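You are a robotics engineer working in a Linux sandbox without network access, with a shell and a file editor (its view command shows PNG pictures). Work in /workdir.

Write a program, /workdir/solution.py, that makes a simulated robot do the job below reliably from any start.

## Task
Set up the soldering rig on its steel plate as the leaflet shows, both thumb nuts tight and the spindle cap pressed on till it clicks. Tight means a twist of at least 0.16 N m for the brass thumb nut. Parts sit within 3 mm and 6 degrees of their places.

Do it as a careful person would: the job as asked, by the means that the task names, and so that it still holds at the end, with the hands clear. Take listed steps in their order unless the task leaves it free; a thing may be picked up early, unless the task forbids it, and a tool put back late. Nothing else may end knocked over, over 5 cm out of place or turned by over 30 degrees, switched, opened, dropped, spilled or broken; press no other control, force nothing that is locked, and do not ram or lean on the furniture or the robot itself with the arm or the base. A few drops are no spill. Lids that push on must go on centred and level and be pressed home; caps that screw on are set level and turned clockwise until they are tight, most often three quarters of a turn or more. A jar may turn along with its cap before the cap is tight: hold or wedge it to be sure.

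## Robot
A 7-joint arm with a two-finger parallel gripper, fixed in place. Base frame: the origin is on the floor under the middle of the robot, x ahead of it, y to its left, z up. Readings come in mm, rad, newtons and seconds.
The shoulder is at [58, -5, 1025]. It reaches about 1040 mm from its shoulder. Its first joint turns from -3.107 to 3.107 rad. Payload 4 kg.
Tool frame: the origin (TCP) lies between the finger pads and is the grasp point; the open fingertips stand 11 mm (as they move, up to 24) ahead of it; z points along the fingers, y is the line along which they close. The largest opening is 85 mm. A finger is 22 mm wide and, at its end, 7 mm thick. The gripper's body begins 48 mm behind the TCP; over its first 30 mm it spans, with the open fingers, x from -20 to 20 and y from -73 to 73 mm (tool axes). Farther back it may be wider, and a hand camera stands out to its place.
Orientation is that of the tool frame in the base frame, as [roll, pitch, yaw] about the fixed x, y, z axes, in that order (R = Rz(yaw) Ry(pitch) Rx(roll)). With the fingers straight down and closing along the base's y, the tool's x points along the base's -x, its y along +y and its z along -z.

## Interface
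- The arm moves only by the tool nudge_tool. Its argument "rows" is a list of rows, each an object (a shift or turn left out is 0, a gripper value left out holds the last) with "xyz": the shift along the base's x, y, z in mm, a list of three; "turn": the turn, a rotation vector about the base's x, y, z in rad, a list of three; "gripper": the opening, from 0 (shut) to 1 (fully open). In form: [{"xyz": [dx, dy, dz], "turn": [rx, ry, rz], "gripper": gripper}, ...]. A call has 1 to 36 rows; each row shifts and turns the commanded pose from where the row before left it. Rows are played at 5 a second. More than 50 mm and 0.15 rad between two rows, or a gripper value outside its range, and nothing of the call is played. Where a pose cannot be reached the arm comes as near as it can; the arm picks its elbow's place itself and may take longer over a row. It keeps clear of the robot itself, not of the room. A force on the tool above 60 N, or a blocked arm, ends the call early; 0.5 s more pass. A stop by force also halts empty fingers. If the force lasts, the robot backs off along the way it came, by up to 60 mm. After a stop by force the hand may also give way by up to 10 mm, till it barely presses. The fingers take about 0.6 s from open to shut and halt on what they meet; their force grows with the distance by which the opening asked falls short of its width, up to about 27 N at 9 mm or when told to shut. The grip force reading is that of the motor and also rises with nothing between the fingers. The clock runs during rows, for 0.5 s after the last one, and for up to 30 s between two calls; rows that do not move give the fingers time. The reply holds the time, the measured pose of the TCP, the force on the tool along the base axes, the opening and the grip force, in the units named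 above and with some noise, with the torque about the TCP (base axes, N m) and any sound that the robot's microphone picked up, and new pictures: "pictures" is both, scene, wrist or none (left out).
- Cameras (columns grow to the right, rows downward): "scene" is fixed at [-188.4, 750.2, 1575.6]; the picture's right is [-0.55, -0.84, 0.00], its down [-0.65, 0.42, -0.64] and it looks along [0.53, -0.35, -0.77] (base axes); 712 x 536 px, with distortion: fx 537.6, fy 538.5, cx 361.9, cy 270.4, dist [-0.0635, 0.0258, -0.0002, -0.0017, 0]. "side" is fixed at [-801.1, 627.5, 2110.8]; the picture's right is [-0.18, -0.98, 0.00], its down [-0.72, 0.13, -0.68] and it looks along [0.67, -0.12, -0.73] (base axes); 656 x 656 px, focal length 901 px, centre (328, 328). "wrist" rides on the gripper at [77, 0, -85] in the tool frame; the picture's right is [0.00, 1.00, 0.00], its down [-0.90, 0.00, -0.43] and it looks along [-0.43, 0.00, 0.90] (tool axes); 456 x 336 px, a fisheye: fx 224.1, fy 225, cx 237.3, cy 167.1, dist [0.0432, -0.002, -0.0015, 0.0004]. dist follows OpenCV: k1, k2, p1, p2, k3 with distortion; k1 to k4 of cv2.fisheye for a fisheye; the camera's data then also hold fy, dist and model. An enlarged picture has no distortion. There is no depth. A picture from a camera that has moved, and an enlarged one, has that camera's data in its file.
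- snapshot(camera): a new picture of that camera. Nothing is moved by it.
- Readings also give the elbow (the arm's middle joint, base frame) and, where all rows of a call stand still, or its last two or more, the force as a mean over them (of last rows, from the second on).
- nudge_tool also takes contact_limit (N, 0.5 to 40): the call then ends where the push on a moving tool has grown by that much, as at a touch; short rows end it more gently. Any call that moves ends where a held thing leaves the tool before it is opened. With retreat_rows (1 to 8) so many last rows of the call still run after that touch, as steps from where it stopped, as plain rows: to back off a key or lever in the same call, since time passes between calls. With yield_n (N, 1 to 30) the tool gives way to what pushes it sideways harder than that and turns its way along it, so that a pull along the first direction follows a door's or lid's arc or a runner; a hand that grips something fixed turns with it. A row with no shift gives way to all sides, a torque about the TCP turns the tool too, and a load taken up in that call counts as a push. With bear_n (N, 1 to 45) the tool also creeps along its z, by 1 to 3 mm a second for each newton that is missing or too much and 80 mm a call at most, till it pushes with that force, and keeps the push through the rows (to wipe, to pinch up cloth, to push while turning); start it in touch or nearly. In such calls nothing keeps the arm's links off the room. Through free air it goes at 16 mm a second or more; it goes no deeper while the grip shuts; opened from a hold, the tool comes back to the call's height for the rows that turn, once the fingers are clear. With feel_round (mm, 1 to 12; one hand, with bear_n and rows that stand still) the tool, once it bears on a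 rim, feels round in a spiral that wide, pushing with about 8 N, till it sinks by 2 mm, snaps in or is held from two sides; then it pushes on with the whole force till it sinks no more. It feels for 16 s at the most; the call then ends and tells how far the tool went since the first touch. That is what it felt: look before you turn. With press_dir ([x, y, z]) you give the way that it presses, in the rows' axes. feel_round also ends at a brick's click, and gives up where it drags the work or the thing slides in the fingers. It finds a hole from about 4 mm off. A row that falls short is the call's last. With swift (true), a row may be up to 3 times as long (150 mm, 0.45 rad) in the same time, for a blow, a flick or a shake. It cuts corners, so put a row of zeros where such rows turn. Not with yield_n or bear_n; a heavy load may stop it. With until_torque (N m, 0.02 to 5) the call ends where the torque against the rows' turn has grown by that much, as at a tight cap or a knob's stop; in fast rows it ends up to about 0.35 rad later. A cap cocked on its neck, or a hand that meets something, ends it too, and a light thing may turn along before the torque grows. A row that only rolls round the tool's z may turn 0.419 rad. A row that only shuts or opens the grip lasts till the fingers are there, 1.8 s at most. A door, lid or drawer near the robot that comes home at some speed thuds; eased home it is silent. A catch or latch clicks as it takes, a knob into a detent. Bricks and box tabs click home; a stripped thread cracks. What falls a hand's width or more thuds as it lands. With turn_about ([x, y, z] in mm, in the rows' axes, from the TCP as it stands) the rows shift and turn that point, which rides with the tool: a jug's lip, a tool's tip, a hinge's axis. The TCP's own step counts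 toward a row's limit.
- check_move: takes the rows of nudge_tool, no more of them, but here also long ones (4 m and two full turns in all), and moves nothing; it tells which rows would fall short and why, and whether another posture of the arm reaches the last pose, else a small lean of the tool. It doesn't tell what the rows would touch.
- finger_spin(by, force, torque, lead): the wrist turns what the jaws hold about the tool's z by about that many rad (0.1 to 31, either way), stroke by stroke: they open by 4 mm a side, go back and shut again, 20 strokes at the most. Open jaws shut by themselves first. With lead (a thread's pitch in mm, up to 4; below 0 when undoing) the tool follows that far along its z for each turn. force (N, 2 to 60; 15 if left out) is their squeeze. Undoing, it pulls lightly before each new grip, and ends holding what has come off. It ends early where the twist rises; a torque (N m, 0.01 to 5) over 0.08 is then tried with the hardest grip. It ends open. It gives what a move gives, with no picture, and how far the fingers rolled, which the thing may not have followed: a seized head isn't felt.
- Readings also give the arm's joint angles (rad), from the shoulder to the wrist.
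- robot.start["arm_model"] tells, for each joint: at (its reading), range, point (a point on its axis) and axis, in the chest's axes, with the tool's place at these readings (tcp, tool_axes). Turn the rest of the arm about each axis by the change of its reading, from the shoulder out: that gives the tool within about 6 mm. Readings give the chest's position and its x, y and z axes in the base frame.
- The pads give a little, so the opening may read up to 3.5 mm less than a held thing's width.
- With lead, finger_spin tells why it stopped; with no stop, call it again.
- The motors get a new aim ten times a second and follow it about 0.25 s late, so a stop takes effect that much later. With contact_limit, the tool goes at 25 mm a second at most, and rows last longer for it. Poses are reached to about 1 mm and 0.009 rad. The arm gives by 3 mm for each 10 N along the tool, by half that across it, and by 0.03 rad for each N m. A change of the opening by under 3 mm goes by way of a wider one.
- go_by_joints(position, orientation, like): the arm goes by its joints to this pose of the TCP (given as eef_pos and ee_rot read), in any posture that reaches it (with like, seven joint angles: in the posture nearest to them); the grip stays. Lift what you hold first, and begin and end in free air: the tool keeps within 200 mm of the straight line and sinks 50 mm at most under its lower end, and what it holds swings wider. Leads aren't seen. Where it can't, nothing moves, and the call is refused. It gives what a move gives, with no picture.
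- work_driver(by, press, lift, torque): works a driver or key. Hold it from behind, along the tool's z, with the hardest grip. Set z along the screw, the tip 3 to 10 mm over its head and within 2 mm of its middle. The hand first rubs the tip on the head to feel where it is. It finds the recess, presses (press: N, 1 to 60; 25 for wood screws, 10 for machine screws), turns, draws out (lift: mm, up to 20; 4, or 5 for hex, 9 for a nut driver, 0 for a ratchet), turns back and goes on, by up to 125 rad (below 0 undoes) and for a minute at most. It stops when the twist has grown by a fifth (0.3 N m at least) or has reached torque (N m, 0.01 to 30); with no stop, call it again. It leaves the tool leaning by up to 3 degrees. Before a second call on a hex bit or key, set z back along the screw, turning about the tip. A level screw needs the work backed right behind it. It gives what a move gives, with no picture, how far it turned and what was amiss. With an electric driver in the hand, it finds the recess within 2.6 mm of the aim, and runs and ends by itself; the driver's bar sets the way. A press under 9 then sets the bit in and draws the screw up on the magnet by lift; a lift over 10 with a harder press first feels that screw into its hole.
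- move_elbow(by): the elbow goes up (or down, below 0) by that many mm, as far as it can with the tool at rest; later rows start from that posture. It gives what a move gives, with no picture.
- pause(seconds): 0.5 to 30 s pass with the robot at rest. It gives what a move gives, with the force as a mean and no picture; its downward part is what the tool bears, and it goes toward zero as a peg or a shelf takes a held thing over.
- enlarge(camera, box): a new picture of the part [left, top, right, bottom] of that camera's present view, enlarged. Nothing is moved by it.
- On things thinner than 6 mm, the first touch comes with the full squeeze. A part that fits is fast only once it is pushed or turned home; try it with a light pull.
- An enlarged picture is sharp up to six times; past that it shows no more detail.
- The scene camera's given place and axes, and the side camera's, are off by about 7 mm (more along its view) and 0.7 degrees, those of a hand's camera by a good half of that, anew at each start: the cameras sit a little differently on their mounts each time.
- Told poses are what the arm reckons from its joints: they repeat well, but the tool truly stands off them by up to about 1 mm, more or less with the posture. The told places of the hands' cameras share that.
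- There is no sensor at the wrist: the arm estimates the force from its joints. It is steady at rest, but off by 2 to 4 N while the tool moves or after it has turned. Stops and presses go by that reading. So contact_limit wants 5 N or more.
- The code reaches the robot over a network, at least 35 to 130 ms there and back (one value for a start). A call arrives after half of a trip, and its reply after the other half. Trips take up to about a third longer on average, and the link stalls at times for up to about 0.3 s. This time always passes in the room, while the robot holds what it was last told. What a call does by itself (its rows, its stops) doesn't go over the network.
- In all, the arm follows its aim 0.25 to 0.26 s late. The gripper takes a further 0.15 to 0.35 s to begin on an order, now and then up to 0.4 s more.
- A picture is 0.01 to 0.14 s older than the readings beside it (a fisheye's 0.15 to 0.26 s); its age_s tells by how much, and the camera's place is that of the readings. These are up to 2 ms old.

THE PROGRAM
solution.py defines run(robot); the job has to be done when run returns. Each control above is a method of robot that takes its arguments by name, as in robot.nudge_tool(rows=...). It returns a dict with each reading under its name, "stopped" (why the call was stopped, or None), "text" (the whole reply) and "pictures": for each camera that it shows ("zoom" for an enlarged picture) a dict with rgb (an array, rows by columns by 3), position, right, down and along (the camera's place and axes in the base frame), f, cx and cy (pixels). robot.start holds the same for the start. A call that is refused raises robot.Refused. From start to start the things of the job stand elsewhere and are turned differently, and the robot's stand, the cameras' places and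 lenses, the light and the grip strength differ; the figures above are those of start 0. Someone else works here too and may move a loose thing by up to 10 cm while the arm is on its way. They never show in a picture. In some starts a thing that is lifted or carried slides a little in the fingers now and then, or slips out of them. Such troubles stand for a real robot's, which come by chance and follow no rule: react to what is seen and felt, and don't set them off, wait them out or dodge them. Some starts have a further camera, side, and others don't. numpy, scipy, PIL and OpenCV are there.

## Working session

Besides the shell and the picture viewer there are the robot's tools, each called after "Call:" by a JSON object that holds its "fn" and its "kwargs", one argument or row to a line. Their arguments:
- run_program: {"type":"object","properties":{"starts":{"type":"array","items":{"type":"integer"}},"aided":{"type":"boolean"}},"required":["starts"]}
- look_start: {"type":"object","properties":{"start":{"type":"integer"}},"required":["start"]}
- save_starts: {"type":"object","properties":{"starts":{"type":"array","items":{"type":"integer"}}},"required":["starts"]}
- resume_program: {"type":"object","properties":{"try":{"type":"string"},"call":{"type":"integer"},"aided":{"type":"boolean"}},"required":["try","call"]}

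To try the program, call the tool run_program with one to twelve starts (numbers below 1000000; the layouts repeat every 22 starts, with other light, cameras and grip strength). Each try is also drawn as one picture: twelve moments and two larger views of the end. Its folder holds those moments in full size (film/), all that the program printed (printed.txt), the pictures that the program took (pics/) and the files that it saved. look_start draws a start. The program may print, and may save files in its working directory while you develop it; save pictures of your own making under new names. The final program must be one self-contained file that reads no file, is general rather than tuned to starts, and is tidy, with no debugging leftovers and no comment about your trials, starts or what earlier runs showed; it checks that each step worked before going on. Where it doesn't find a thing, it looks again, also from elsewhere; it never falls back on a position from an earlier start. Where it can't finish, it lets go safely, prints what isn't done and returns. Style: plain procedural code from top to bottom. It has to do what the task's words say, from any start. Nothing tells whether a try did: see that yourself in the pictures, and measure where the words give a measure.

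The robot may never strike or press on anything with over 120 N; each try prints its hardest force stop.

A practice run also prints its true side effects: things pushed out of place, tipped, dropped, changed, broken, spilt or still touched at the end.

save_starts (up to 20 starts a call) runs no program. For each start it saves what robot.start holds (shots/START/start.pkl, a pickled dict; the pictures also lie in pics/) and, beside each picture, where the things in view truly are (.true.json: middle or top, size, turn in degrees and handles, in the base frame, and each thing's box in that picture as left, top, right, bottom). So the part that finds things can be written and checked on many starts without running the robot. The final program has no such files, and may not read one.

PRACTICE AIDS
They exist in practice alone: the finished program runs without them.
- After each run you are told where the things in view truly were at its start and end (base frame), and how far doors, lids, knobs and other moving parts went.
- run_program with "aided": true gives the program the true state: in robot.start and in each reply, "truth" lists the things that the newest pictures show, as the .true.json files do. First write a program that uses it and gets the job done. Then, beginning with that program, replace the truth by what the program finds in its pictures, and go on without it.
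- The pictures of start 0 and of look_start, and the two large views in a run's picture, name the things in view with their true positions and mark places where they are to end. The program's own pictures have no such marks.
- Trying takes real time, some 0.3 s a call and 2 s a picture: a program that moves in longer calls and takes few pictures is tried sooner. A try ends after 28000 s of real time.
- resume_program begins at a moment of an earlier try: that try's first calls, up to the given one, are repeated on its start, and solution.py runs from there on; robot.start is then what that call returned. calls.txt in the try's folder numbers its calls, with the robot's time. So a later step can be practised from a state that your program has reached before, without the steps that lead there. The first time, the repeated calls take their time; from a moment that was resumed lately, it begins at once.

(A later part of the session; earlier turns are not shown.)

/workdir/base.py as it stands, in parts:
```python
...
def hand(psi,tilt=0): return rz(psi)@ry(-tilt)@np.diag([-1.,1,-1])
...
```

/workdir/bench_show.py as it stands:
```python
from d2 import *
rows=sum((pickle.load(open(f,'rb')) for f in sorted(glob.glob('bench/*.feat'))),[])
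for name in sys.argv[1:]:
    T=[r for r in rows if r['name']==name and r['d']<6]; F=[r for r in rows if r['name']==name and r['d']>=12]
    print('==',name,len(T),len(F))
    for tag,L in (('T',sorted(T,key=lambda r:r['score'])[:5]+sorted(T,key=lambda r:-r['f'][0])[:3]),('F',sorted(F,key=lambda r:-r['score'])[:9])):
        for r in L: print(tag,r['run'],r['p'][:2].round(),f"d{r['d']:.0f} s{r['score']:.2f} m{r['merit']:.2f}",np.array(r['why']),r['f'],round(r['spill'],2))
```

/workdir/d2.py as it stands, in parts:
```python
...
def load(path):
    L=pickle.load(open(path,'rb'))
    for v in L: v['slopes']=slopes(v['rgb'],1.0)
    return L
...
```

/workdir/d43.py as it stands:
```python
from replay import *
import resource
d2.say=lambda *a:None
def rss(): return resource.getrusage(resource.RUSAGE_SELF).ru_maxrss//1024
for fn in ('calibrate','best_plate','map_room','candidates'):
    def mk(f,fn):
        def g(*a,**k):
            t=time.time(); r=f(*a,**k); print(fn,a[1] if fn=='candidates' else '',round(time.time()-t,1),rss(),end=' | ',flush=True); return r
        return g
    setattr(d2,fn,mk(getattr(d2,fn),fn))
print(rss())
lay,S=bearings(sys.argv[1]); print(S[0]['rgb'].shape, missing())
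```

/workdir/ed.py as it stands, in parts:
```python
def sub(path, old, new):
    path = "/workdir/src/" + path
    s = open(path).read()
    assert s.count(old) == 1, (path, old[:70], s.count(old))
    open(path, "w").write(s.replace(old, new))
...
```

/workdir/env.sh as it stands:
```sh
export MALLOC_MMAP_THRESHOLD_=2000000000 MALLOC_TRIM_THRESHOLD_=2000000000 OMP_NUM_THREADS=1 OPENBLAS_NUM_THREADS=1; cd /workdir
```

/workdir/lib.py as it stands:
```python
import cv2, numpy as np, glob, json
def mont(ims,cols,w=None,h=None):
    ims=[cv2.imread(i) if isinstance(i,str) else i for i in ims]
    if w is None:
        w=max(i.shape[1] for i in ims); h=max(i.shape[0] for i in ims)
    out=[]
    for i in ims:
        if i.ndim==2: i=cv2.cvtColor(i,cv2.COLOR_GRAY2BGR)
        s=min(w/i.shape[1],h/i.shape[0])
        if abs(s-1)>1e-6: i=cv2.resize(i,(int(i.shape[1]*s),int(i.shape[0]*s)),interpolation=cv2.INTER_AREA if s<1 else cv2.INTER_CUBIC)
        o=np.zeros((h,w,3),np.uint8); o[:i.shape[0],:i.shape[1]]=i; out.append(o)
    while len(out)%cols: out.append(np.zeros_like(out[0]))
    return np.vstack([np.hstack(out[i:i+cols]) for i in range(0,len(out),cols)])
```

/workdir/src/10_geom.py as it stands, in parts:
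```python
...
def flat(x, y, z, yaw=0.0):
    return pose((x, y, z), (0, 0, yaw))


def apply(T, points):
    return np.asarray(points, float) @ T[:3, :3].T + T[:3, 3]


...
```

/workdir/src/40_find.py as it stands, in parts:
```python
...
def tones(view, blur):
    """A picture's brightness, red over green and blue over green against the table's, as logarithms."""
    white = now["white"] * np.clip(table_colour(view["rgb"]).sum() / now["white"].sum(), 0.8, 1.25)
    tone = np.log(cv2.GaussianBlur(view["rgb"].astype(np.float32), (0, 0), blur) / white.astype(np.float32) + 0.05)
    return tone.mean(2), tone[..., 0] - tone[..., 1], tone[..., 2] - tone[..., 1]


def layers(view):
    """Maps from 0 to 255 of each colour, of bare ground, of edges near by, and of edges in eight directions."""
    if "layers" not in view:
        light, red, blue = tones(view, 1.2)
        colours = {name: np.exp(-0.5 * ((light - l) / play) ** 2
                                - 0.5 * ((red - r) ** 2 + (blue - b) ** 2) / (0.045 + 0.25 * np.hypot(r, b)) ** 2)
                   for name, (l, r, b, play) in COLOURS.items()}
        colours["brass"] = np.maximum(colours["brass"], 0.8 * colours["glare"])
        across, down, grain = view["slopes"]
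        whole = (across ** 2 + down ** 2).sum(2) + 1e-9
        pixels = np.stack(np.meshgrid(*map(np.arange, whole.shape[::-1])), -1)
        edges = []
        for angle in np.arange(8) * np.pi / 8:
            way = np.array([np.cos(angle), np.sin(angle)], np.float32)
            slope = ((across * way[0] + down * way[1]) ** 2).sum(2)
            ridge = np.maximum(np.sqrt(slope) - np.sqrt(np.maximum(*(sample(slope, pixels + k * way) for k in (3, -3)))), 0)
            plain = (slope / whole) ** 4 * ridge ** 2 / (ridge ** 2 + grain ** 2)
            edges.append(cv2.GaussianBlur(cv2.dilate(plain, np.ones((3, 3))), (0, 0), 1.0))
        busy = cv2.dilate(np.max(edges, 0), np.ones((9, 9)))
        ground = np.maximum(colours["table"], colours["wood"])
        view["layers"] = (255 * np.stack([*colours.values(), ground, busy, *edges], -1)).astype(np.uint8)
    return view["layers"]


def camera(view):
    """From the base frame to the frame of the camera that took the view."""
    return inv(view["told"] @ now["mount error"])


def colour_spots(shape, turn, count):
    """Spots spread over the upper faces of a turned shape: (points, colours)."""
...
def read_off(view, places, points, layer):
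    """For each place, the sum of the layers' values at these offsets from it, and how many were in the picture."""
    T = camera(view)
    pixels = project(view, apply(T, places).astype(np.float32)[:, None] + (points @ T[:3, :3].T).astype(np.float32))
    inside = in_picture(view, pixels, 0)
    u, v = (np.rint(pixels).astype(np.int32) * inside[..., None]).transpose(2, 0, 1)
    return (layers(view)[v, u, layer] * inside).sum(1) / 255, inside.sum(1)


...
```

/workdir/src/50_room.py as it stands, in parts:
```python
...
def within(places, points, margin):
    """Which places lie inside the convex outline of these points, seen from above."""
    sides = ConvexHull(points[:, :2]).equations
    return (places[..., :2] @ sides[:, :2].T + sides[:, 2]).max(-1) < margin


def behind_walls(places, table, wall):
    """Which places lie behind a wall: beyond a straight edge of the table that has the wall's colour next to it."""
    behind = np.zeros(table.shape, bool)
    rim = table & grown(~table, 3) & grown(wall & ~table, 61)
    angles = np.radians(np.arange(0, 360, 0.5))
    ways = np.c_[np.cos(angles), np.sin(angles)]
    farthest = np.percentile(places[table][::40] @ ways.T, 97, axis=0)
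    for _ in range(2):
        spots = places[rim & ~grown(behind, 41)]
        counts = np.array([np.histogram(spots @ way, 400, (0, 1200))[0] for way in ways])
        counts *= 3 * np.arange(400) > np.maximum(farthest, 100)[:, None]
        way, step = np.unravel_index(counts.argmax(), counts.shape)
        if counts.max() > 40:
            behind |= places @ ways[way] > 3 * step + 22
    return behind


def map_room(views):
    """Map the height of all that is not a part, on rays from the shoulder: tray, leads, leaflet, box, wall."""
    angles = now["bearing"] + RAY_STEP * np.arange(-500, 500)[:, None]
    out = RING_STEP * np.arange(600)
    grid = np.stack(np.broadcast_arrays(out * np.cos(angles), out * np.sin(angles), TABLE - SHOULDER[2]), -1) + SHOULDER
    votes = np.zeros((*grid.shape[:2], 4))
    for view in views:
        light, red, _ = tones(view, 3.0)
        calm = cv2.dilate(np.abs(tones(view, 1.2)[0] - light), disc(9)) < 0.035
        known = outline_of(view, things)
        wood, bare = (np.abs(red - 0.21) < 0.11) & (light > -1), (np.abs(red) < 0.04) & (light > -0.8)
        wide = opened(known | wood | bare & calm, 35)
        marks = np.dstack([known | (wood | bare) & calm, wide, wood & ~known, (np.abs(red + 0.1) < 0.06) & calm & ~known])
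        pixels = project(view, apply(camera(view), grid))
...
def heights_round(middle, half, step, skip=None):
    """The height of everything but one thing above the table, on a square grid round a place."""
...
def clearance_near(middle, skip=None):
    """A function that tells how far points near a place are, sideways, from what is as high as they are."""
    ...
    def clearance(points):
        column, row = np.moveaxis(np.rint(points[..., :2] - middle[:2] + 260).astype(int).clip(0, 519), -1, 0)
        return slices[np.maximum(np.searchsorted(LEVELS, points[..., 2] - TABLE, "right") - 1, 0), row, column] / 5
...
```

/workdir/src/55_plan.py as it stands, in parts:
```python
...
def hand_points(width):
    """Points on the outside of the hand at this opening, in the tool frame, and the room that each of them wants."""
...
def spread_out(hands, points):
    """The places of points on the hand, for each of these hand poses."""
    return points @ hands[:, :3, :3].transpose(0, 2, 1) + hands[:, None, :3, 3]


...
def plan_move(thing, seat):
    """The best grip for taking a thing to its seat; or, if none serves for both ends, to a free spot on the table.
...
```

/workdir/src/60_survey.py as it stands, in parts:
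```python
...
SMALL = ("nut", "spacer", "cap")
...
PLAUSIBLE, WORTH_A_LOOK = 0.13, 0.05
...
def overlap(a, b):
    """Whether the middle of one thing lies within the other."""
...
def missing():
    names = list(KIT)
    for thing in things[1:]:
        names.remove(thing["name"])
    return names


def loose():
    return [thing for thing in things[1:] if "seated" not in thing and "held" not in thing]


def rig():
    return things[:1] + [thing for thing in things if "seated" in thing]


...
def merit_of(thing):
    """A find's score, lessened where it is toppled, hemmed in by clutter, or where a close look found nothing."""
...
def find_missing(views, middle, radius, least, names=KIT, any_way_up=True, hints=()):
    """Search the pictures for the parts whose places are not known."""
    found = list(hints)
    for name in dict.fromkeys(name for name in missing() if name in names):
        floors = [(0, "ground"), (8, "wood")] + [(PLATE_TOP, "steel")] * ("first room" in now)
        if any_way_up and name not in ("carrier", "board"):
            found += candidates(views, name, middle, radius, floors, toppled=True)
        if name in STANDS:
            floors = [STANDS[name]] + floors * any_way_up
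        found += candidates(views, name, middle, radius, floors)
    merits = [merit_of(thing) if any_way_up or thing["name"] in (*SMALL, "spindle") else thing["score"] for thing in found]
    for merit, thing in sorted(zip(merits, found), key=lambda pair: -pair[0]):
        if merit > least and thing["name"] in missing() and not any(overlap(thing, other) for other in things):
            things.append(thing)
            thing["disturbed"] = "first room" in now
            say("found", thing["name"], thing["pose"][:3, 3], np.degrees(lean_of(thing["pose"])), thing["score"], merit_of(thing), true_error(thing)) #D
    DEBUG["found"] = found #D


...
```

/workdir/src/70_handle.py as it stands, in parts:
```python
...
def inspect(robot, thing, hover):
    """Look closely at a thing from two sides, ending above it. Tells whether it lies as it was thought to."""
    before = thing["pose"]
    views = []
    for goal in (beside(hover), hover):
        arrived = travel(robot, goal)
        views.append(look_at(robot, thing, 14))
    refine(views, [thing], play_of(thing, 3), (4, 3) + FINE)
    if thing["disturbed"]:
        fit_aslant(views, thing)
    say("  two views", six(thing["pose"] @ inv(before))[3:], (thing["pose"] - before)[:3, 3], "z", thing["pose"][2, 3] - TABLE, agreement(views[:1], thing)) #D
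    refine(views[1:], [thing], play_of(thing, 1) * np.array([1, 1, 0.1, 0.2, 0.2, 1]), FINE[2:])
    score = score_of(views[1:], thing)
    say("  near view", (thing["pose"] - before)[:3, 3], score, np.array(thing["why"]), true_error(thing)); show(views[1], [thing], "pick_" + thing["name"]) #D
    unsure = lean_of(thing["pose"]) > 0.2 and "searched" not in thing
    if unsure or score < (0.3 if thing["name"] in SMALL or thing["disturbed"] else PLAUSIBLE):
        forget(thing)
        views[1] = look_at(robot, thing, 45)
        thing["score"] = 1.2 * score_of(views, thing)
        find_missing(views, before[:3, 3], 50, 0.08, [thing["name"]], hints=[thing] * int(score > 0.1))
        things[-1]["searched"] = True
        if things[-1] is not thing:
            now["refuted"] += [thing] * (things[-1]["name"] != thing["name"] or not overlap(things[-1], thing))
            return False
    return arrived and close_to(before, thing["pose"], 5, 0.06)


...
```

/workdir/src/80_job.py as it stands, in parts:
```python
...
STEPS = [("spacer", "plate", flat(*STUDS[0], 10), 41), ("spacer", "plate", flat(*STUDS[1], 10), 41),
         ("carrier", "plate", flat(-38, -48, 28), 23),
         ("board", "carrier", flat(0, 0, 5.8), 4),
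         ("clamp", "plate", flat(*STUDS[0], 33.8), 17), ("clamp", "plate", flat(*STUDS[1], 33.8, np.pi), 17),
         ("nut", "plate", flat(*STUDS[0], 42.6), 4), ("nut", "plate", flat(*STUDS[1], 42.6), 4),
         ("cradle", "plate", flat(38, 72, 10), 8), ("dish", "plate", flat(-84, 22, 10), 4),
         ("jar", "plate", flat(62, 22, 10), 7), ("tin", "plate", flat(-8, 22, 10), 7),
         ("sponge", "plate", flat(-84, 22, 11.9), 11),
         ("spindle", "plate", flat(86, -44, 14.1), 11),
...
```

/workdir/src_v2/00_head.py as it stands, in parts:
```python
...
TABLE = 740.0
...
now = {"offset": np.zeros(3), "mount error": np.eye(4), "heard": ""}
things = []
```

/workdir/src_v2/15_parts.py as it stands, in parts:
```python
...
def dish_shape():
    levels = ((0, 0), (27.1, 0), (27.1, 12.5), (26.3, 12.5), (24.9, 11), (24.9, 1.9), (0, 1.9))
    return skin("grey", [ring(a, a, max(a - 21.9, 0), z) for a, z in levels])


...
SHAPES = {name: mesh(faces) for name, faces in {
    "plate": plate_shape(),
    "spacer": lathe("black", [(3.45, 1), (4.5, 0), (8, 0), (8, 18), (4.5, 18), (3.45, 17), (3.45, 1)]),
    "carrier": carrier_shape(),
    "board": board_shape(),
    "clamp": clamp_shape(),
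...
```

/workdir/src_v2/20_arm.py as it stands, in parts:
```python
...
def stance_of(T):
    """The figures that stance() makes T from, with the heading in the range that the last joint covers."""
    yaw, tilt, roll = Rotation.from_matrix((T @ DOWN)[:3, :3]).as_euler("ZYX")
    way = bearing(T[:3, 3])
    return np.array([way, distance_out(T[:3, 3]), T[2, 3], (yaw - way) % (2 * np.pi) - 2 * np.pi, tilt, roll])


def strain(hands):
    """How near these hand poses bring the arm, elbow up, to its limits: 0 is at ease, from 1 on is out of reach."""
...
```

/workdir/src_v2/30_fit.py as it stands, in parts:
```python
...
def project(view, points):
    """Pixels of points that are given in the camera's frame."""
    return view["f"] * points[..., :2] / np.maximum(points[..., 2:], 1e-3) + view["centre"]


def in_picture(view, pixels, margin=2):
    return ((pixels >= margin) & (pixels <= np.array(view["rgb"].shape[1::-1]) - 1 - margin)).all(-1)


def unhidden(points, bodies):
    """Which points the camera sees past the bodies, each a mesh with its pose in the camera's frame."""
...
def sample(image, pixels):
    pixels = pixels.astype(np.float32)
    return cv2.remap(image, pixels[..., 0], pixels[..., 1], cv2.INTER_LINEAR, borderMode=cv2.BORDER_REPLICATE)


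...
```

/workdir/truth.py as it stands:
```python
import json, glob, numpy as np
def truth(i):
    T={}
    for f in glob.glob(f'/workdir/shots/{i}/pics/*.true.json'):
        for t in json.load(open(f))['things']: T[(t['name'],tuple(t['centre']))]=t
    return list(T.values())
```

```bash
. /workdir/env.sh; python - <<'EOF'
import json,glob
j=json.load(open(sorted(glob.glob('shots/0/pics/*scene.true.json'))[0]))
for t in j: print(t['name'],t['size'],t['foot_top_z'],t['centre'][2], {k:v for k,v in t.items() if k not in('name','size','foot_top_z','centre','yaw','tilt','box')})
EOF
ls runs/026_start44 | grep -v "^d0\|state" ; ls runs/026_start44/pics | tail -3; ls runs/026_start44/film; grep -B12 -A3 "placed" runs/026_start44/printed.txt | grep -A14 -B3 "FAKE" ; awk '/sponge cost/{p=1} /spindle cost/{p=0} p' runs/026_start44/printed.txt | cut -c1-170
```

```text
calls.txt
film
film.png
pics
printed.txt
profile.out
solution.py
549_zoom.png
550_zoom.json
550_zoom.png
00_0s.png
01_47s.png
02_97s.png
03_144s.png
04_215s.png
05_285s.png
06_398s.png
07_494s.png
08_881s.png
09_1216s.png
10_1348s.png
11_1533s.png
[364] sponge cost 0.0 True gap 6 pick [-232.18   -0.      0.  ] place [-105.01    0.07   -0.01]
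[371]   two views [ 0.   -0.    0.07] [ 1.08 -0.18  1.05] z 0.74 0.54
[371]   near view [ 1.11 -0.25  1.05] 0.62 [0.88 0.63] TRUE d=[ 1.5 -0.4  0. ] tilt=0/0
[373]   down [-0.11  0.53  0.19 -0.21 -0.    0.22] [ 0.5 -0.3  0.4]
[374]   gripped 46.8 47 [-0.23 -0.02 -0.31  0.09  0.11  0.1 ] [ 0.3  1.9 -1.1]
[377]   as gripped 0.0 TRUE d=[ 1.5 -0.9  0.4] tilt=0/0
[377]   up or down 0.81 0.73 [-0.32 -0.19 -0.52]
[377]   in hand [-0.21  0.09  0.08] 0.12 0.81 TRUE d=[ 1.7 -0.7  0.4] tilt=0/0
[382]   as gripped 0.0 TRUE d=[ 0.6 -0.7 -0.2] tilt=0/0
[382]   up or down 0.77 0.71 [ 0.28 -0.27 -0.54]
[382]   in hand [-0.18  0.07 -0.02] -0.54 0.77 TRUE d=[ 0.7 -0.7 -0.3] tilt=0/0
[383]   rig [ 0.42 -0.44 -0.27] [-0.05 -0.06 -0.17] 0.6 TRUE d=[ 1.1 -0.7 -1.6] tilt=0/0
[385]   aim [-0.19 -0.59 13.52] [ 0.7 -0.3 -0.4]
[386]   lowered [ 0.71  0.41 -0.68] [-0.2 -1.1 -0.3]
[389]   rig [0.02 0.15 0.56] [ 0.02 -0.   -0.24] 0.65 TRUE d=[ 1.1 -0.8 -2.2] tilt=0/0
[390]   up or down 0.88 0.46 [-0.38  0.31 10.58]
[390]   placed [ 0.42 -0.04  0.52] [-0.33 -0.24  0.36] 0.51 [0.83 0.55] TRUE d=[ 0.2 -1.   0.5] tilt=0/0
[390]   aslant 0.51 0.43 [-7.29  6.55 13.35] [0.53 0.31 0.07]
[390] STATE 12Traceback (most recent call last):
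  File "<stdin>", line 3, in <module>
TypeError: string indices must be integers, not 'str'
```

View /workdir/runs/026_start60/film.png

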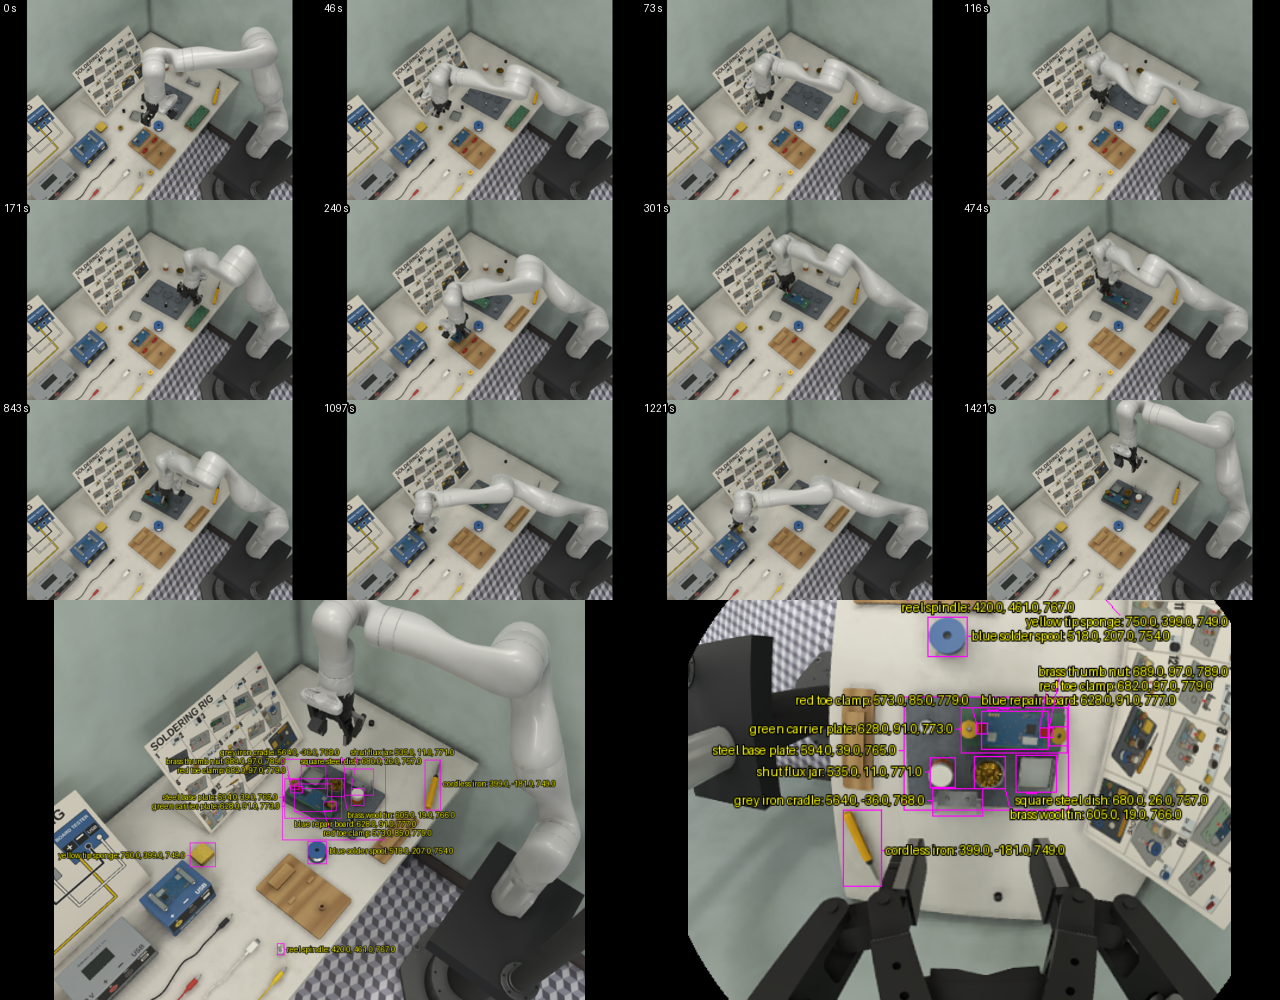

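```bash
. /workdir/env.sh; awk '/sponge cost/{p++} p>=1&&p<=5||p==9' runs/026_start60/printed.txt | cut -c1-190 | grep -v "aslant"; ls runs/026_start60/d0*sponge* | head -4; cat > d44.py <<'EOF'
from d2 import *
run,step=sys.argv[1:3]; c=np.array([float(v) for v in sys.argv[3:5]]+[0]); half=int(sys.argv[5]) if len(sys.argv)>5 else 150
_,n,t=pickle.load(open(f'runs/{run}/state_{step}.pkl','rb')); now.update(n); things[:]=t; now['room']=now['room'].astype(float)
h=heights_round(c,half,half/300)
im=cv2.applyColorMap((np.sqrt(h/200).clip(0,1)*255).astype('u1'),cv2.COLORMAP_JET)[::-1]
tiles=[np.ascontiguousarray(im)]
for p in sys.argv[6:]: tiles.append(cv2.resize(cv2.imread(p),(600,600)))
cv2.imwrite('/tmp/h.png',np.hstack(tiles))
EOF
python d44.py 026_start60 11 750 399 150 $(ls runs/026_start60/d0*sponge* | head -1)
```

```text
[350] sponge cost 50.11 True gap 3 pick [-31.57 -20.    -0.  ] place [-87.51 -20.02   0.01]
[357]   two views [-0.   -0.   -0.05] [-0.64  0.01  0.07] z 0.04 0.61
[357]   near view [-0.64 -0.06  0.05] 0.47 [0.84 0.43] TRUE d=[ 0.  -0.7  0.7] tilt=0/0
[359]    + nudge_tool ["stopped in row 3: the force on the tool changed by as much as was asked; the commanded pose now lies on the row's line, as far along as the tool got"]
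[359]    > nudge_tool stopped in row 3: the force on the tool changed by as much as was aske
[359]   down [ -7.39  -2.04 -15.1   -0.79   0.29  -0.04] [ 1.1 -2.6 -0.1]
[360] sponge cost 50.09 True gap 3 pick [-31.82 -20.    -0.  ] place [-87.51 -20.02   0.01]
[368]   two views [0.   0.   0.23] [0.55 0.18 0.06] z 0.09 0.59
[368]   near view [-0.01  0.1   0.05] 0.48 [0.85 0.45] TRUE d=[ 0.  -0.8  0.7] tilt=0/0
[370]    + nudge_tool ["stopped in row 4: the force on the tool changed by as much as was asked; the commanded pose now lies on the row's line, as far along as the tool got"]
[370]    > nudge_tool stopped in row 4: the force on the tool changed by as much as was aske
[370]   down [ -7.21  -0.9  -17.14  -0.61   0.29   0.16] [-3.6 -1.3  1.5]
[371] sponge cost 51.4 True gap 3 pick [-31.84 -40.    -0.  ] place [-87.77 -40.02   0.01]
[379]   two views [-0.   -0.    0.02] [ 0.13  0.25 -0.22] z -0.15 0.56
[379]   near view [ 0.07  0.23 -0.22] 0.49 [0.8  0.58] TRUE d=[-0.1 -1.   0.9] tilt=0/0
[381]    + nudge_tool ["stopped in row 4: the force on the tool changed by as much as was asked; the commanded pose now lies on the row's line, as far along as the tool got"]
[381]    > nudge_tool stopped in row 4: the force on the tool changed by as much as was aske
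[381]   down [-19.78   3.04 -20.57  -2.54  -0.43   1.23] [ 0.4 -1.1 -0.6]
[382] sponge cost 53.21 True gap 3 pick [-211.81   30.      0.  ] place [-86.62  29.98   0.01]
[390]   two views [ 0.   -0.    0.05] [-0.06  0.07 -0.39] z -0.53 0.53
[390]   near view [ 0.    0.05 -0.38] 0.64 [0.88 0.69] TRUE d=[-0.1 -1.1  1.3] tilt=0/0
[392]    + nudge_tool ["stopped in row 4: the force on the tool changed by as much as was asked; the commanded pose now lies on the row's line, as far along as the tool got"]
[392]    > nudge_tool stopped in row 4: the force on the tool changed by as much as was aske
[392]   down [ 13.03  -1.48 -19.67   2.1   -0.08   0.49] [0.7 1.3 1.7]
[393] sponge cost 53.21 True gap 3 pick [-211.75   30.      0.  ] place [-86.62  29.98   0.01]
[401]   two views [0.   0.   0.05] [-0.29 -0.08 -0.01] z -0.53 0.57
[401]   near view [-0.27 -0.1  -0.01] 0.64 [0.88 0.68] TRUE d=[ 0.2 -1.   1.3] tilt=0/0
[403]    + nudge_tool ["stopped in row 4: the force on the tool changed by as much as was asked; the commanded pose now lies on the row's line, as far along as the tool got"]
[403]    > nudge_tool stopped in row 4: the force on the tool changed by as much as was aske
[403]   down [ 13.23  -3.24 -19.79   2.23   0.09   0.46] [-1.6  1.5  1.6]
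[437] sponge cost 52.05 True gap 3 pick [-31.59 -45.01  -0.  ] place [-87.85 -45.02   0.01]
[444]    + nudge_tool ['stops so far: 1, the hardest at 60 N', 'stopped in row 3: the force on the tool passed its limit at 60 N (the readings are from after the stop); the commanded pose is
[444]    > nudge_tool stopped in row 3: the force on the tool passed its limit at 60 N (the 
[445]   two views [-0.   -0.   -0.17] [-1.07 -0.09  0.09] z 0.15 0.48
[445]   near view [-0.72 -0.05  0.11] 0.51 [0.81 0.61] TRUE d=[-1.1 -1.1  0.6] tilt=0/0
runs/026_start60/d0357_pick_sponge.jpg
runs/026_start60/d0368_pick_sponge.jpg
runs/026_start60/d0379_pick_sponge.jpg
runs/026_start60/d0390_pick_sponge.jpg
```

View /tmp/h.png

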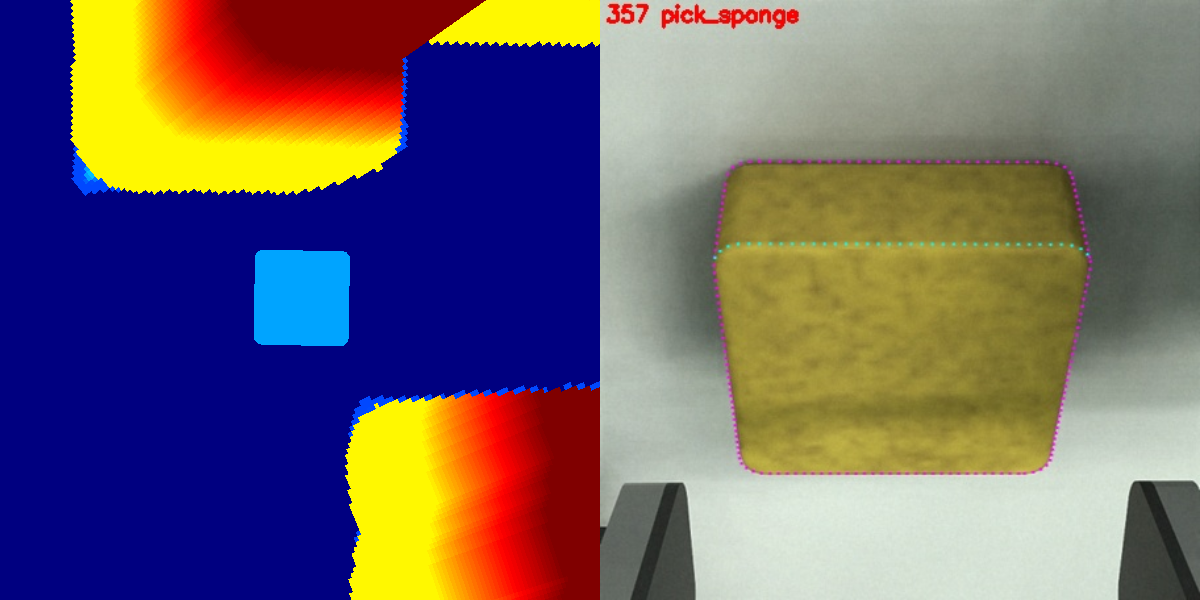

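```bash
. /workdir/env.sh; awk '$1+0>=0{n=substr($1,2)+0} (n>=322&&n<=397)||(n>=467&&n<=526)' runs/026_start59/printed.txt | grep -v "as gripped\|   > \|up or down [0-9]" | cut -c1-150; awk '{n=substr($1,2)+0} (n>=88&&n<=100)' runs/026_start58/printed.txt | cut -c1-150
```

```text
[322] look round 0.56
[322]   aslant 0.04 0.07 [-1.33  0.81 -2.11] [-5.24 -8.04  0.62]
[322] found dish [420.24 399.11 748.37] 9.61 0.07 0.07 TRUE d=[-400.4  215.3   -8.5] tilt=0/10
[322] dish cost 2.78 True gap 6 pick [-272.61   -5.59   -1.97] place [-183.17  -15.01    0.01]
[329]   aslant 0.08 0.08 [ 0.    0.18 -0.27] [ 0.5  -0.42 -0.22]
[329]   two views [10.94 19.85  2.52] [ 3.39 -0.2  -2.69] z 5.67 0.06
[329]   near view [ 3.43 -0.25 -2.69] 0.08 [0.38 0.28] TRUE d=[-405.9  216.7   -5.8] tilt=0/13
[355] look round 0.56
[355]   aslant 0.06 0.07 [ 1.11  1.06 -3.17] [-1.05  0.86 -0.3 ]
[355] found dish [420.82 399.85 750.25] 0.01 0.06 0.06 TRUE d=[-401.8  215.2  -10.5] tilt=0/0
[355] dish cost 0.0 True gap 6 pick [-183.48   -0.01    0.01] place [-183.09   -0.01    0.01]
[362]   aslant 0.08 0.11 [-4.73 -4.14 -5.42] [-11.28  14.15  -0.41]
[362]   two views [-0.    0.    0.06] [ 5.84  2.51 -1.09] z 9.16 0.06
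[362]   near view [ 6.61  3.42 -1.09] 0.14 [0.48 0.34] TRUE d=[-408.4  211.7   -9.4] tilt=0/0
[388] look round 0.57
[388]   aslant 0.06 0.06 [-0.55 -0.32 -2.22] [  6.09 -18.69  -1.79]
[388] found dish [ 19.6  613.86 739.55] 0.0 0.13 0.06 TRUE d=[-0.6  1.1  0.2] tilt=0/0
[388] dish cost 0.0 True gap 6 pick [-69.92  -0.    -0.  ] place [-183.05   -0.01    0.01]
[395]   aslant 0.2 0.2 [ 0.04  0.06 -0.1 ] [ 0.24 -0.06  0.01]
[395]   two views [ 0.   -0.    0.28] [-0.67  0.83 -0.  ] z -0.45 0.25
[395]   near view [-0.8   0.75 -0.01] 0.14 [0.53 0.24] TRUE d=[0.2 0.4 0.2] tilt=0/0
[396] found dish [ 18.8  614.61 739.54] 0.0 0.2 0.1 TRUE d=[0.2 0.4 0.2] tilt=0/0
[467]   placed [-0.38 -0.29  0.57] [0.16 0.52 0.  ] 0.24 [0.78 0.15] TRUE d=[ 1.  -0.  -0.1] tilt=0/1
[467]   aslant 0.24 0.24 [ 0.07 -0.03  0.32] [0.02 0.09 0.  ]
[467] STATE 11
[467] sponge cost 21.63 True gap 6 pick [-328.93  -40.      0.  ] place [ -3.24 -39.99   0.  ]
[475]   two views [-0.   -0.   -0.12] [-0.18  0.19  0.03] z -0.85 0.49
[475]   near view [-0.14 -1.04 -0.02] 0.5 [0.78 0.68] TRUE d=[-0.1  2.2  1.7] tilt=0/0
[477]    + nudge_tool ["stopped in row 5: the force on the tool changed by as much as was asked; the commanded pose now lies on the row's line, as far
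[477]   down [-7.34 -0.12 -7.79  0.24  0.58  0.18] [-0.2 -0.8  0.4]
[478] sponge cost 21.61 True gap 6 pick [-328.7  -40.    -0. ] place [ -3.24 -39.99   0.  ]
[486]   aslant 0.54 0.56 [ 0.02  0.19 -0.05] [ 0.66 -0.17 -0.16]
[486]   two views [ 0.    0.   -0.12] [0.08 1.06 0.69] z -0.21 0.53
[486]   near view [-0.04  0.91  0.65] 0.51 [0.78 0.68] TRUE d=[-0.1  1.2  1. ] tilt=0/0
[488]   down [-6.22 -0.28 -6.99  0.26  1.33  0.07] [-0.3  1.   7. ]
[489] sponge cost 24.95 True gap 6 pick [-148.61   45.      0.  ] place [-274.01   45.      0.02]
[498]   aslant 0.61 0.62 [ 0.21 -0.14  0.06] [-0.6  -0.99 -0.05]
[498]   two views [-0.   -0.    0.02] [-0.25  0.36  0.27] z 0.02 0.35
[498]   near view [-0.31  0.38  0.25] 0.66 [0.85 0.82] TRUE d=[0.2 0.9 0.8] tilt=0/0
[500]   down [-1.   -0.31  0.96 -0.21 -0.14  0.  ] [-1.3 -0.4  0.6]
[501]   gripped 46.8 47 [-1.26 -0.43  1.12 -0.09 -0.14  0.  ] [-1.5 -0.4  0.5]
[504]   in hand [0.08 0.11 0.39] 0.06 0.83 TRUE d=[0.6 0.7 1.2] tilt=0/0
[510]   in hand [0.19 0.05 0.1 ] -0.1 0.63 TRUE d=[0.9 1.  1.1] tilt=0/0
[511]   rig [ 0.17 -0.22 -0.1 ] [ 0.02 -0.01 -0.23] 0.45 TRUE d=[-0.3  0.7 -0.8] tilt=0/0
[513]   aim [ 0.15 -0.43 13.59] [ 1.2 -3.3  0. ]
[514]    + nudge_tool ["stopped in row 7: the force on the tool changed by as much as was asked; the commanded pose now lies on the row's line, as far
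[514]   lowered [0.65 0.87 3.39] [-1.7  0.2  0.5]
[517]   rig [ 0.74  0.51 -0.65] [ 0.    0.01 -0.18] 0.53 TRUE d=[-1.1  0.2 -0.1] tilt=0/0
[518]   up or down SLID 0.78 0.81 [0.39 0.27 4.32]
[518]   placed [0.58 0.48 5.58] [-0.49  0.07 -0.01] 0.54 [0.82 0.65] TRUE d=[ 0.2  1.  -2.5] tilt=0/0
[518]   aslant 0.54 0.64 [-2.43  0.98 13.4 ] [ 0.42 -0.02  0.23]
[518]   NOT FIXED True
[518] sponge cost 0.0 True gap 6 pick [-273.59    0.28    0.39] place [-273.58   -0.01   -0.01]
[525]   aslant 0.15 0.17 [-0.05 -0.74  0.66] [1.05 4.3  1.28]
[525]   two views [ 0.    0.   -0.01] [-0.29 -2.19 -0.62] z 16.61 0.1
[525]   near view [ 0.37 -1.18 -0.62] 0.14 [0.47 0.44] TRUE d=[-0.1  2.2 -1.9] tilt=0/0
[91]   two views [-0.   -0.   -0.08] [ 0.23 -0.19  0.32] z 13.93 0.23
[91]   near view [ 0.29 -0.06  0.32] 0.31 [0.62 0.62] TRUE d=[ 0.7  1.3 -0.4] tilt=0/0
[93]   down [-0.28 -0.31 -0.68  0.2   0.23  0.44] [1.3 2.  0.4]
[94]   gripped 56.0 56 [-0.14 -0.33 -0.78  0.15  0.23  0.33] [1.5 1.4 0.4]
[97]   as gripped 0.0 TRUE d=[-0.1  1.  -4. ] tilt=0/0
[97]   up or down SLID 0.25 0.53 [ 0.1  -0.01 -3.53]
[97]   turned 0.59 TRUE d=[-0.2  1.  -0.2] tilt=0/0
[97]   in hand [ 0.03 -0.02  3.62] -0.05 0.53 TRUE d=[-0.2  1.  -0.4] tilt=0/0
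[99]    + nudge_tool ['stopped in row 5: the held thing left the tool; the commanded pose is now the measured one']
[99]    > nudge_tool stopped in row 5: the held thing left the tool; the commanded pose is 
[100]   LOST 0.0
```

```bash
. /workdir/env.sh; cat > d45.py <<'EOF'
from d2 import *
def state(run,step):
    _,n,t=pickle.load(open(f'runs/{run}/state_{step}.pkl','rb')); now.update(n); things[:]=t; now['room']=now['room'].astype(float)
def terms(hand,width,gap,clearance):
    points, room = map(np.concatenate, zip(hand_points(min(width + 2 * gap, 85)), hand_points(width)))
    spots = spread_out(hand[None], points); spots[..., 2] += 3.8 - 0.76 * room
    s=np.clip(1 - clearance(spots) / room, 0, 3)[0]; k=s.argmax()
    high=hand.copy(); high[2,3]=max(high[2,3]+50,TABLE+110)
    return f"short {s[k]:.2f} pt {points[k]} at {spots[0,k]-[0,0,TABLE]} strain {strain(hand[None])[0]:.2f} {strain(high[None])[0]:.2f}"
if __name__=='__main__':
    state(*sys.argv[1:3]); name=sys.argv[3]
    th=[t for t in loose() if t['name']==name][0]
    k=[i for i,s in enumerate(STEPS) if s[0]==name][0]; _,b,seat,depth=STEPS[k]
    base=[t for t in rig() if t['name']==b][0]
    t=time.time(); p=plan_move(th,base['pose']@seat); print(time.time()-t,p['cost'],p['direct'],p['gap'],np.degrees(stance_of(p['hand'])[3:]))
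    print('pick',terms(p['hand'],p['width'],p['gap'],clearance_near(th['pose'][:3,3],th)))
    print('put',terms(p['goal']@inv(p['held']),p['width'],3,clearance_near(p['goal'][:3,3],th)))
EOF
python d45.py 026_start59 11 sponge; python d45.py 026_start60 11 sponge;  python d44.py 026_start59 11 300 780 200 runs/026_start59/film/09*.png; ls runs/026_start59/film; grep -n "^47[5-8] \|^49[89] " runs/026_start59/calls.txt; timeout 300 python bench_show.py dish | cut -c1-90
```

```text
2.1707541942596436 21.625705229075574 True 6 [-328.93  -40.      0.  ]
pick short 1.44 pt [ 20. -62. -80.] at [401.45 774.17  70.93] strain 0.54 0.61
put short 0.00 pt [-9.   26.5  21.03] at [412.59 427.66  37.34] strain 0.00 0.48
1.7792558670043945 50.108251316518 True 3 [-31.57 -20.    -0.  ]
pick short 2.00 pt [ -4.33  57.5  -26.97] at [742.33 457.42  58.16] strain 0.60 0.83
put short 0.00 pt [-9.   26.5  21.03] at [708.44  18.45  32.18] strain 0.00 0.00
00_0s.png
01_46s.png
02_83s.png
03_141s.png
04_230s.png
05_354s.png
06_622s.png
07_925s.png
08_1165s.png
09_1438s.png
10_1693s.png
11_2069s.png
475:475 1399.8 s enlarge
476:476 1402.2 s nudge_tool
477:477 1404.3 s nudge_tool
478:478 1406.0 s nudge_tool
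498:498 1445.6 s enlarge
499:499 1449.1 s nudge_tool
== dish 16 29
T 2 [435. 691.] d0 s0.11 m0.10 [0.4  0.44] [0.   0.   0.45 0.63 0.  ] 0.41
T 022_start25 [230. 598.] d3 s0.13 m0.10 [0.43 0.47] [0.   0.   0.48 0.72 0.  ] 1.43
T 022_start28 [292. 634.] d2 s0.14 m0.14 [0.42 0.63] [0.   0.   0.44 0.87 0.  ] 0.73
T 3 [228. 601.] d1 s0.16 m0.12 [0.47 0.54] [0.   0.   0.55 0.71 0.  ] 1.04
T 021_start30 [360. 553.] d1 s0.17 m0.17 [0.5  0.47] [0.   0.   0.42 0.84 0.  ] 0.56
T 0 [341. 679.] d0 s0.23 m0.23 [0.54 0.64] [0.   0.   0.45 0.95 0.01] 0.4
T 021_start27 [ 87. 608.] d3 s0.17 m0.17 [0.55 0.33] [0.   0.   0.46 0.82 0.  ] 1.74
T 021_start29 [285. 700.] d3 s0.21 m0.18 [0.53 0.56] [0.   0.   0.51 0.89 0.  ] 0.47
F 022_start26 [646. 924.] d428 s0.17 m0.02 [0.51 0.45] [0.02 0.01 0.84 0.8  0.07] 0.0
F 024_start51 [583. 811.] d319 s0.12 m0.00 [0.42 0.49] [0.03 0.01 0.75 0.74 0.18] 0.65
F 3 [342. 654.] d125 s0.10 m0.02 [0.39 0.46] [0.02 0.01 0.75 0.68 0.15] 0.74
F 024_start51 [469. 682.] d185 s0.10 m0.05 [0.43 0.31] [0.04 0.01 0.79 0.55 0.19] 1.0
F 021_start27 [439. 784.] d392 s0.09 m0.02 [0.38 0.37] [0.04 0.03 0.79 0.59 0.15] 0.99
F 021_start30 [562. 845.] d354 s0.08 m0.01 [0.35 0.45] [0.01 0.01 0.54 0.57 0.04] 0.68
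F 021_start29 [591. 813.] d328 s0.08 m0.00 [0.34 0.49] [0.02 0.01 0.73 0.71 0.18] 0.71
F 021_start29 [470. 683.] d186 s0.08 m0.03 [0.38 0.3 ] [0.04 0.02 0.77 0.53 0.18] 1.02
F 022_start33 [435. 639.] d183 s0.08 m0.03 [0.35 0.39] [0.01 0.01 0.7  0.69 0.16] 0.94
```

View /tmp/h.png

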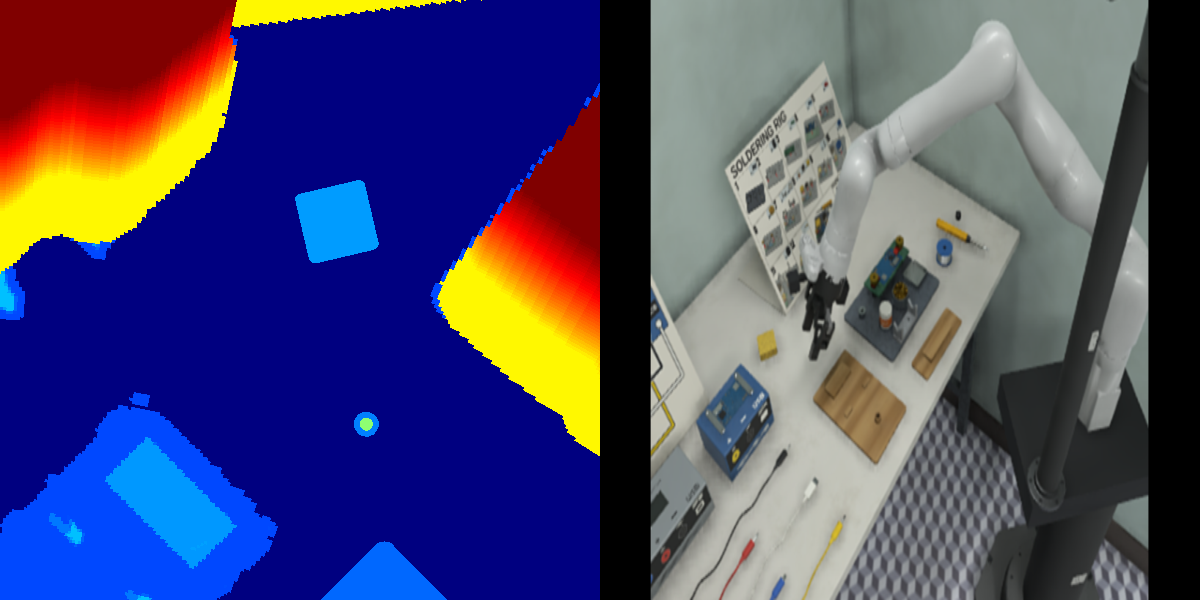

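```bash
. /workdir/env.sh; cat > /tmp/e.py <<'EOF'
from ed import *
# memory
sub('50_room.py','''    sides = ConvexHull(points[:, :2]).equations
    return (places[..., :2] @ sides[:, :2].T + sides[:, 2]).max(-1) < margin
''','''    inside = np.ones(places.shape[:-1], bool)
    for side in ConvexHull(points[:, :2]).equations:
        inside[inside] = places[inside][:, :2] @ side[:2] + side[2] < margin
    return inside
''')
sub('50_room.py','votes = np.zeros((*grid.shape[:2], 4))','votes = np.zeros((*grid.shape[:2], 4), np.uint8)')
sub('50_room.py','places[table][::40]','places[table][::160]')
sub('40_find.py','''    T = camera(view)
    pixels = project(view, apply(T, places).astype(np.float32)[:, None] + (points @ T[:3, :3].T).astype(np.float32))
    inside = in_picture(view, pixels, 0)
    u, v = (np.rint(pixels).astype(np.int32) * inside[..., None]).transpose(2, 0, 1)
    return (layers(view)[v, u, layer] * inside).sum(1) / 255, inside.sum(1)
''','''    T, (height, width) = camera(view), view["rgb"].shape[:2]
    places, points = apply(T, places).astype(np.float32), (points @ T[:3, :3].T).astype(np.float32)
    sums = np.zeros((2, len(places)))
    for first in range(0, len(places), 1000):
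        x, y, z = (places[first:first + 1000, k, None] + points[:, k] for k in range(3))
        scale = np.float32(view["f"]) / np.maximum(z, 1)
        u, v = (np.rint(a * scale + np.float32(c)).astype(np.int32) for a, c in zip((x, y), view["centre"]))
        inside = (u >= 0) & (u < width) & (v >= 0) & (v < height)
        values = layers(view).take(((v * width + u) * len(TONES) + layer) * inside)
        sums[:, first:first + 1000] = (values * inside).sum(1) / 255, inside.sum(1)
    return sums
'''.replace('len(TONES)','layers(view).shape[2]'))
sub('40_find.py','''        view["layers"] = (255 * np.stack([*colours.values(), ground, busy, *edges], -1)).astype(np.uint8)''',
'''        view["layers"] = np.dstack([(255 * layer).astype(np.uint8) for layer in (*colours.values(), ground, busy, *edges)])''')
# ranking
sub('60_survey.py','''    merits = [merit_of(thing) if any_way_up or thing["name"] in (*SMALL, "spindle") else thing["score"] for thing in found]
    for merit, thing in sorted(zip(merits, found), key=lambda pair: -pair[0]):
        if merit > least and thing["name"] in missing() and not any(overlap(thing, other) for other in things):
''','''    for thing in sorted(found, key=merit_of, reverse=True):
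        rivals = loose() if any(thing is hint for hint in hints) else things
        if (thing["score"] > least and merit_of(thing) > WORTH_A_LOOK and thing["name"] in missing()
                and not any(overlap(thing, other) for other in rivals)):
''')
sub('70_handle.py','find_missing(views, before[:3, 3], 50, 0.08,','find_missing(views, before[:3, 3], 50, 0.1,')
sub('80_job.py','flat(-84, 22, 11.9), 11)','flat(-84, 22, 13.3), 10)')
sub('15_parts.py','(24.9, 1.9), (0, 1.9))','(24.9, 3), (0, 3))')
EOF
PYTHONPATH=/workdir python /tmp/e.py; cat > d46.py <<'EOF'
from d2 import *
import d2
d2.say=lambda *a:None
res = pickle.load(open('/workdir/calib.pkl', 'rb'))
for f in sorted(glob.glob('bench/*.pkl')):
    run=os.path.basename(f)[:-4]
    n,t,found,S=pickle.load(open(f,'rb')); now.clear(); now.update(n); things[:]=t
    P=res[int(run.split('start')[-1])%22][1]
    find_missing([],None,0,PLAUSIBLE,names=(),hints=found)
    out=[]
    for g in things[1:]:
        d=min([norm((g['pose']-T)[:3,3]) for nm,T in P if nm==g['name']]+[999])
        if d>5 and g['name']!='cap' and not (g['name']=='nut' and g['score']>.3): out.append(f"{g['name']} d{d:.0f} s{g['score']:.2f} m{merit_of(g):.2f}")
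    T=[T for nm,T in P if nm=='dish'][0]; sp,_=colour_spots(SHAPES['dish'],T,300); L=[]
    for v in S:
        px=project(v,apply(camera(v),sp)); ok=in_picture(v,px)&unhidden(apply(camera(v),sp),[(SHAPES['dish'],camera(v)@T)])
        if ok.sum()>20: L.append(np.array([sample(a,px[ok][None])[0] for a in tones(v,1.2)]))
    L=np.hstack(L)
    print(run,missing(),out,'dish',np.percentile(L[0],[10,50,90]),np.median(L[1:],1))
EOF
python d46.py; unset MALLOC_MMAP_THRESHOLD_ MALLOC_TRIM_THRESHOLD_; python d43.py 026_start56
```

```text
0 [] [] dish [-0.53 -0.25 -0.16] [-0.04  0.01]
021_start27 [] [] dish [-0.37 -0.07  0.24] [-0.03  0.02]
021_start29 [] [] dish [-0.41 -0.22 -0.06] [-0.02  0.01]
021_start30 [] [] dish [-0.5  -0.17  0.39] [-0.03  0.02]
021_start31 ['spindle'] [] dish [-0.56 -0.31 -0.2 ] [-0.04 -0.  ]
022_start25 ['dish'] [] dish [-0.46 -0.15  0.06] [-0.03  0.02]
022_start26 [] ['nut d262 s0.21 m0.11'] dish [-0.58 -0.27 -0.2 ] [-0.04  0.01]
022_start28 ['nut', 'cradle', 'tin'] ['nut d999 s0.22 m0.22'] dish [-0.53 -0.26 -0.13] [-0.05  0.01]
022_start33 [] ['nut d999 s0.17 m0.17'] dish [-0.51 -0.3  -0.11] [-0.04  0.01]
024_start23 [] [] dish [-0.52 -0.34 -0.14] [-0.04 -0.  ]
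024_start24 [] [] dish [-0.53 -0.27 -0.19] [-0.04 -0.02]
024_start51 [] [] dish [-0.43 -0.22 -0.11] [-0.02  0.01]
024_start56 ['tin', 'spindle'] ['nut d73 s0.22 m0.22'] dish [-0.59 -0.37 -0.17] [-0.05  0.  ]
1 [] [] dish [-0.55 -0.4  -0.16] [-0.04 -0.01]
2 ['dish'] [] dish [-0.63 -0.35 -0.2 ] [-0.03 -0.03]
3 [] [] dish [-0.56 -0.24  0.  ] [-0.03  0.01]
4 ['cradle'] ['nut d262 s0.26 m0.14'] dish [-0.58 -0.31 -0.2 ] [-0.04  0.01]
86
calibrate  0.6 197 | candidates plate 48.6 328 | best_plate  48.6 328 | calibrate  2.8 328 | map_room  3.3 355 | candidates spacer 3.8 355 | candidates carrier 4.6 355 | candidates board 6.0 355 | candidates clamp 5.3 355 | candidates nut 3.7 355 | candidates cradle 11.2 355 | candidates dish 8.9 355 | candidates jar 4.6 355 | candidates tin 1.8 355 | candidates sponge 2.2 355 | candidates spindle 4.6 355 | candidates spool 2.8 355 | candidates cap 2.8 355 | candidates iron 12.5 355 | map_room  3.6 365 | candidates tin 31.2 365 | candidates tin 2.8 365 | candidates spindle 39.9 365 | candidates spindle 5.7 365 | map_room  3.2 365 | (456, 456, 3) []
```

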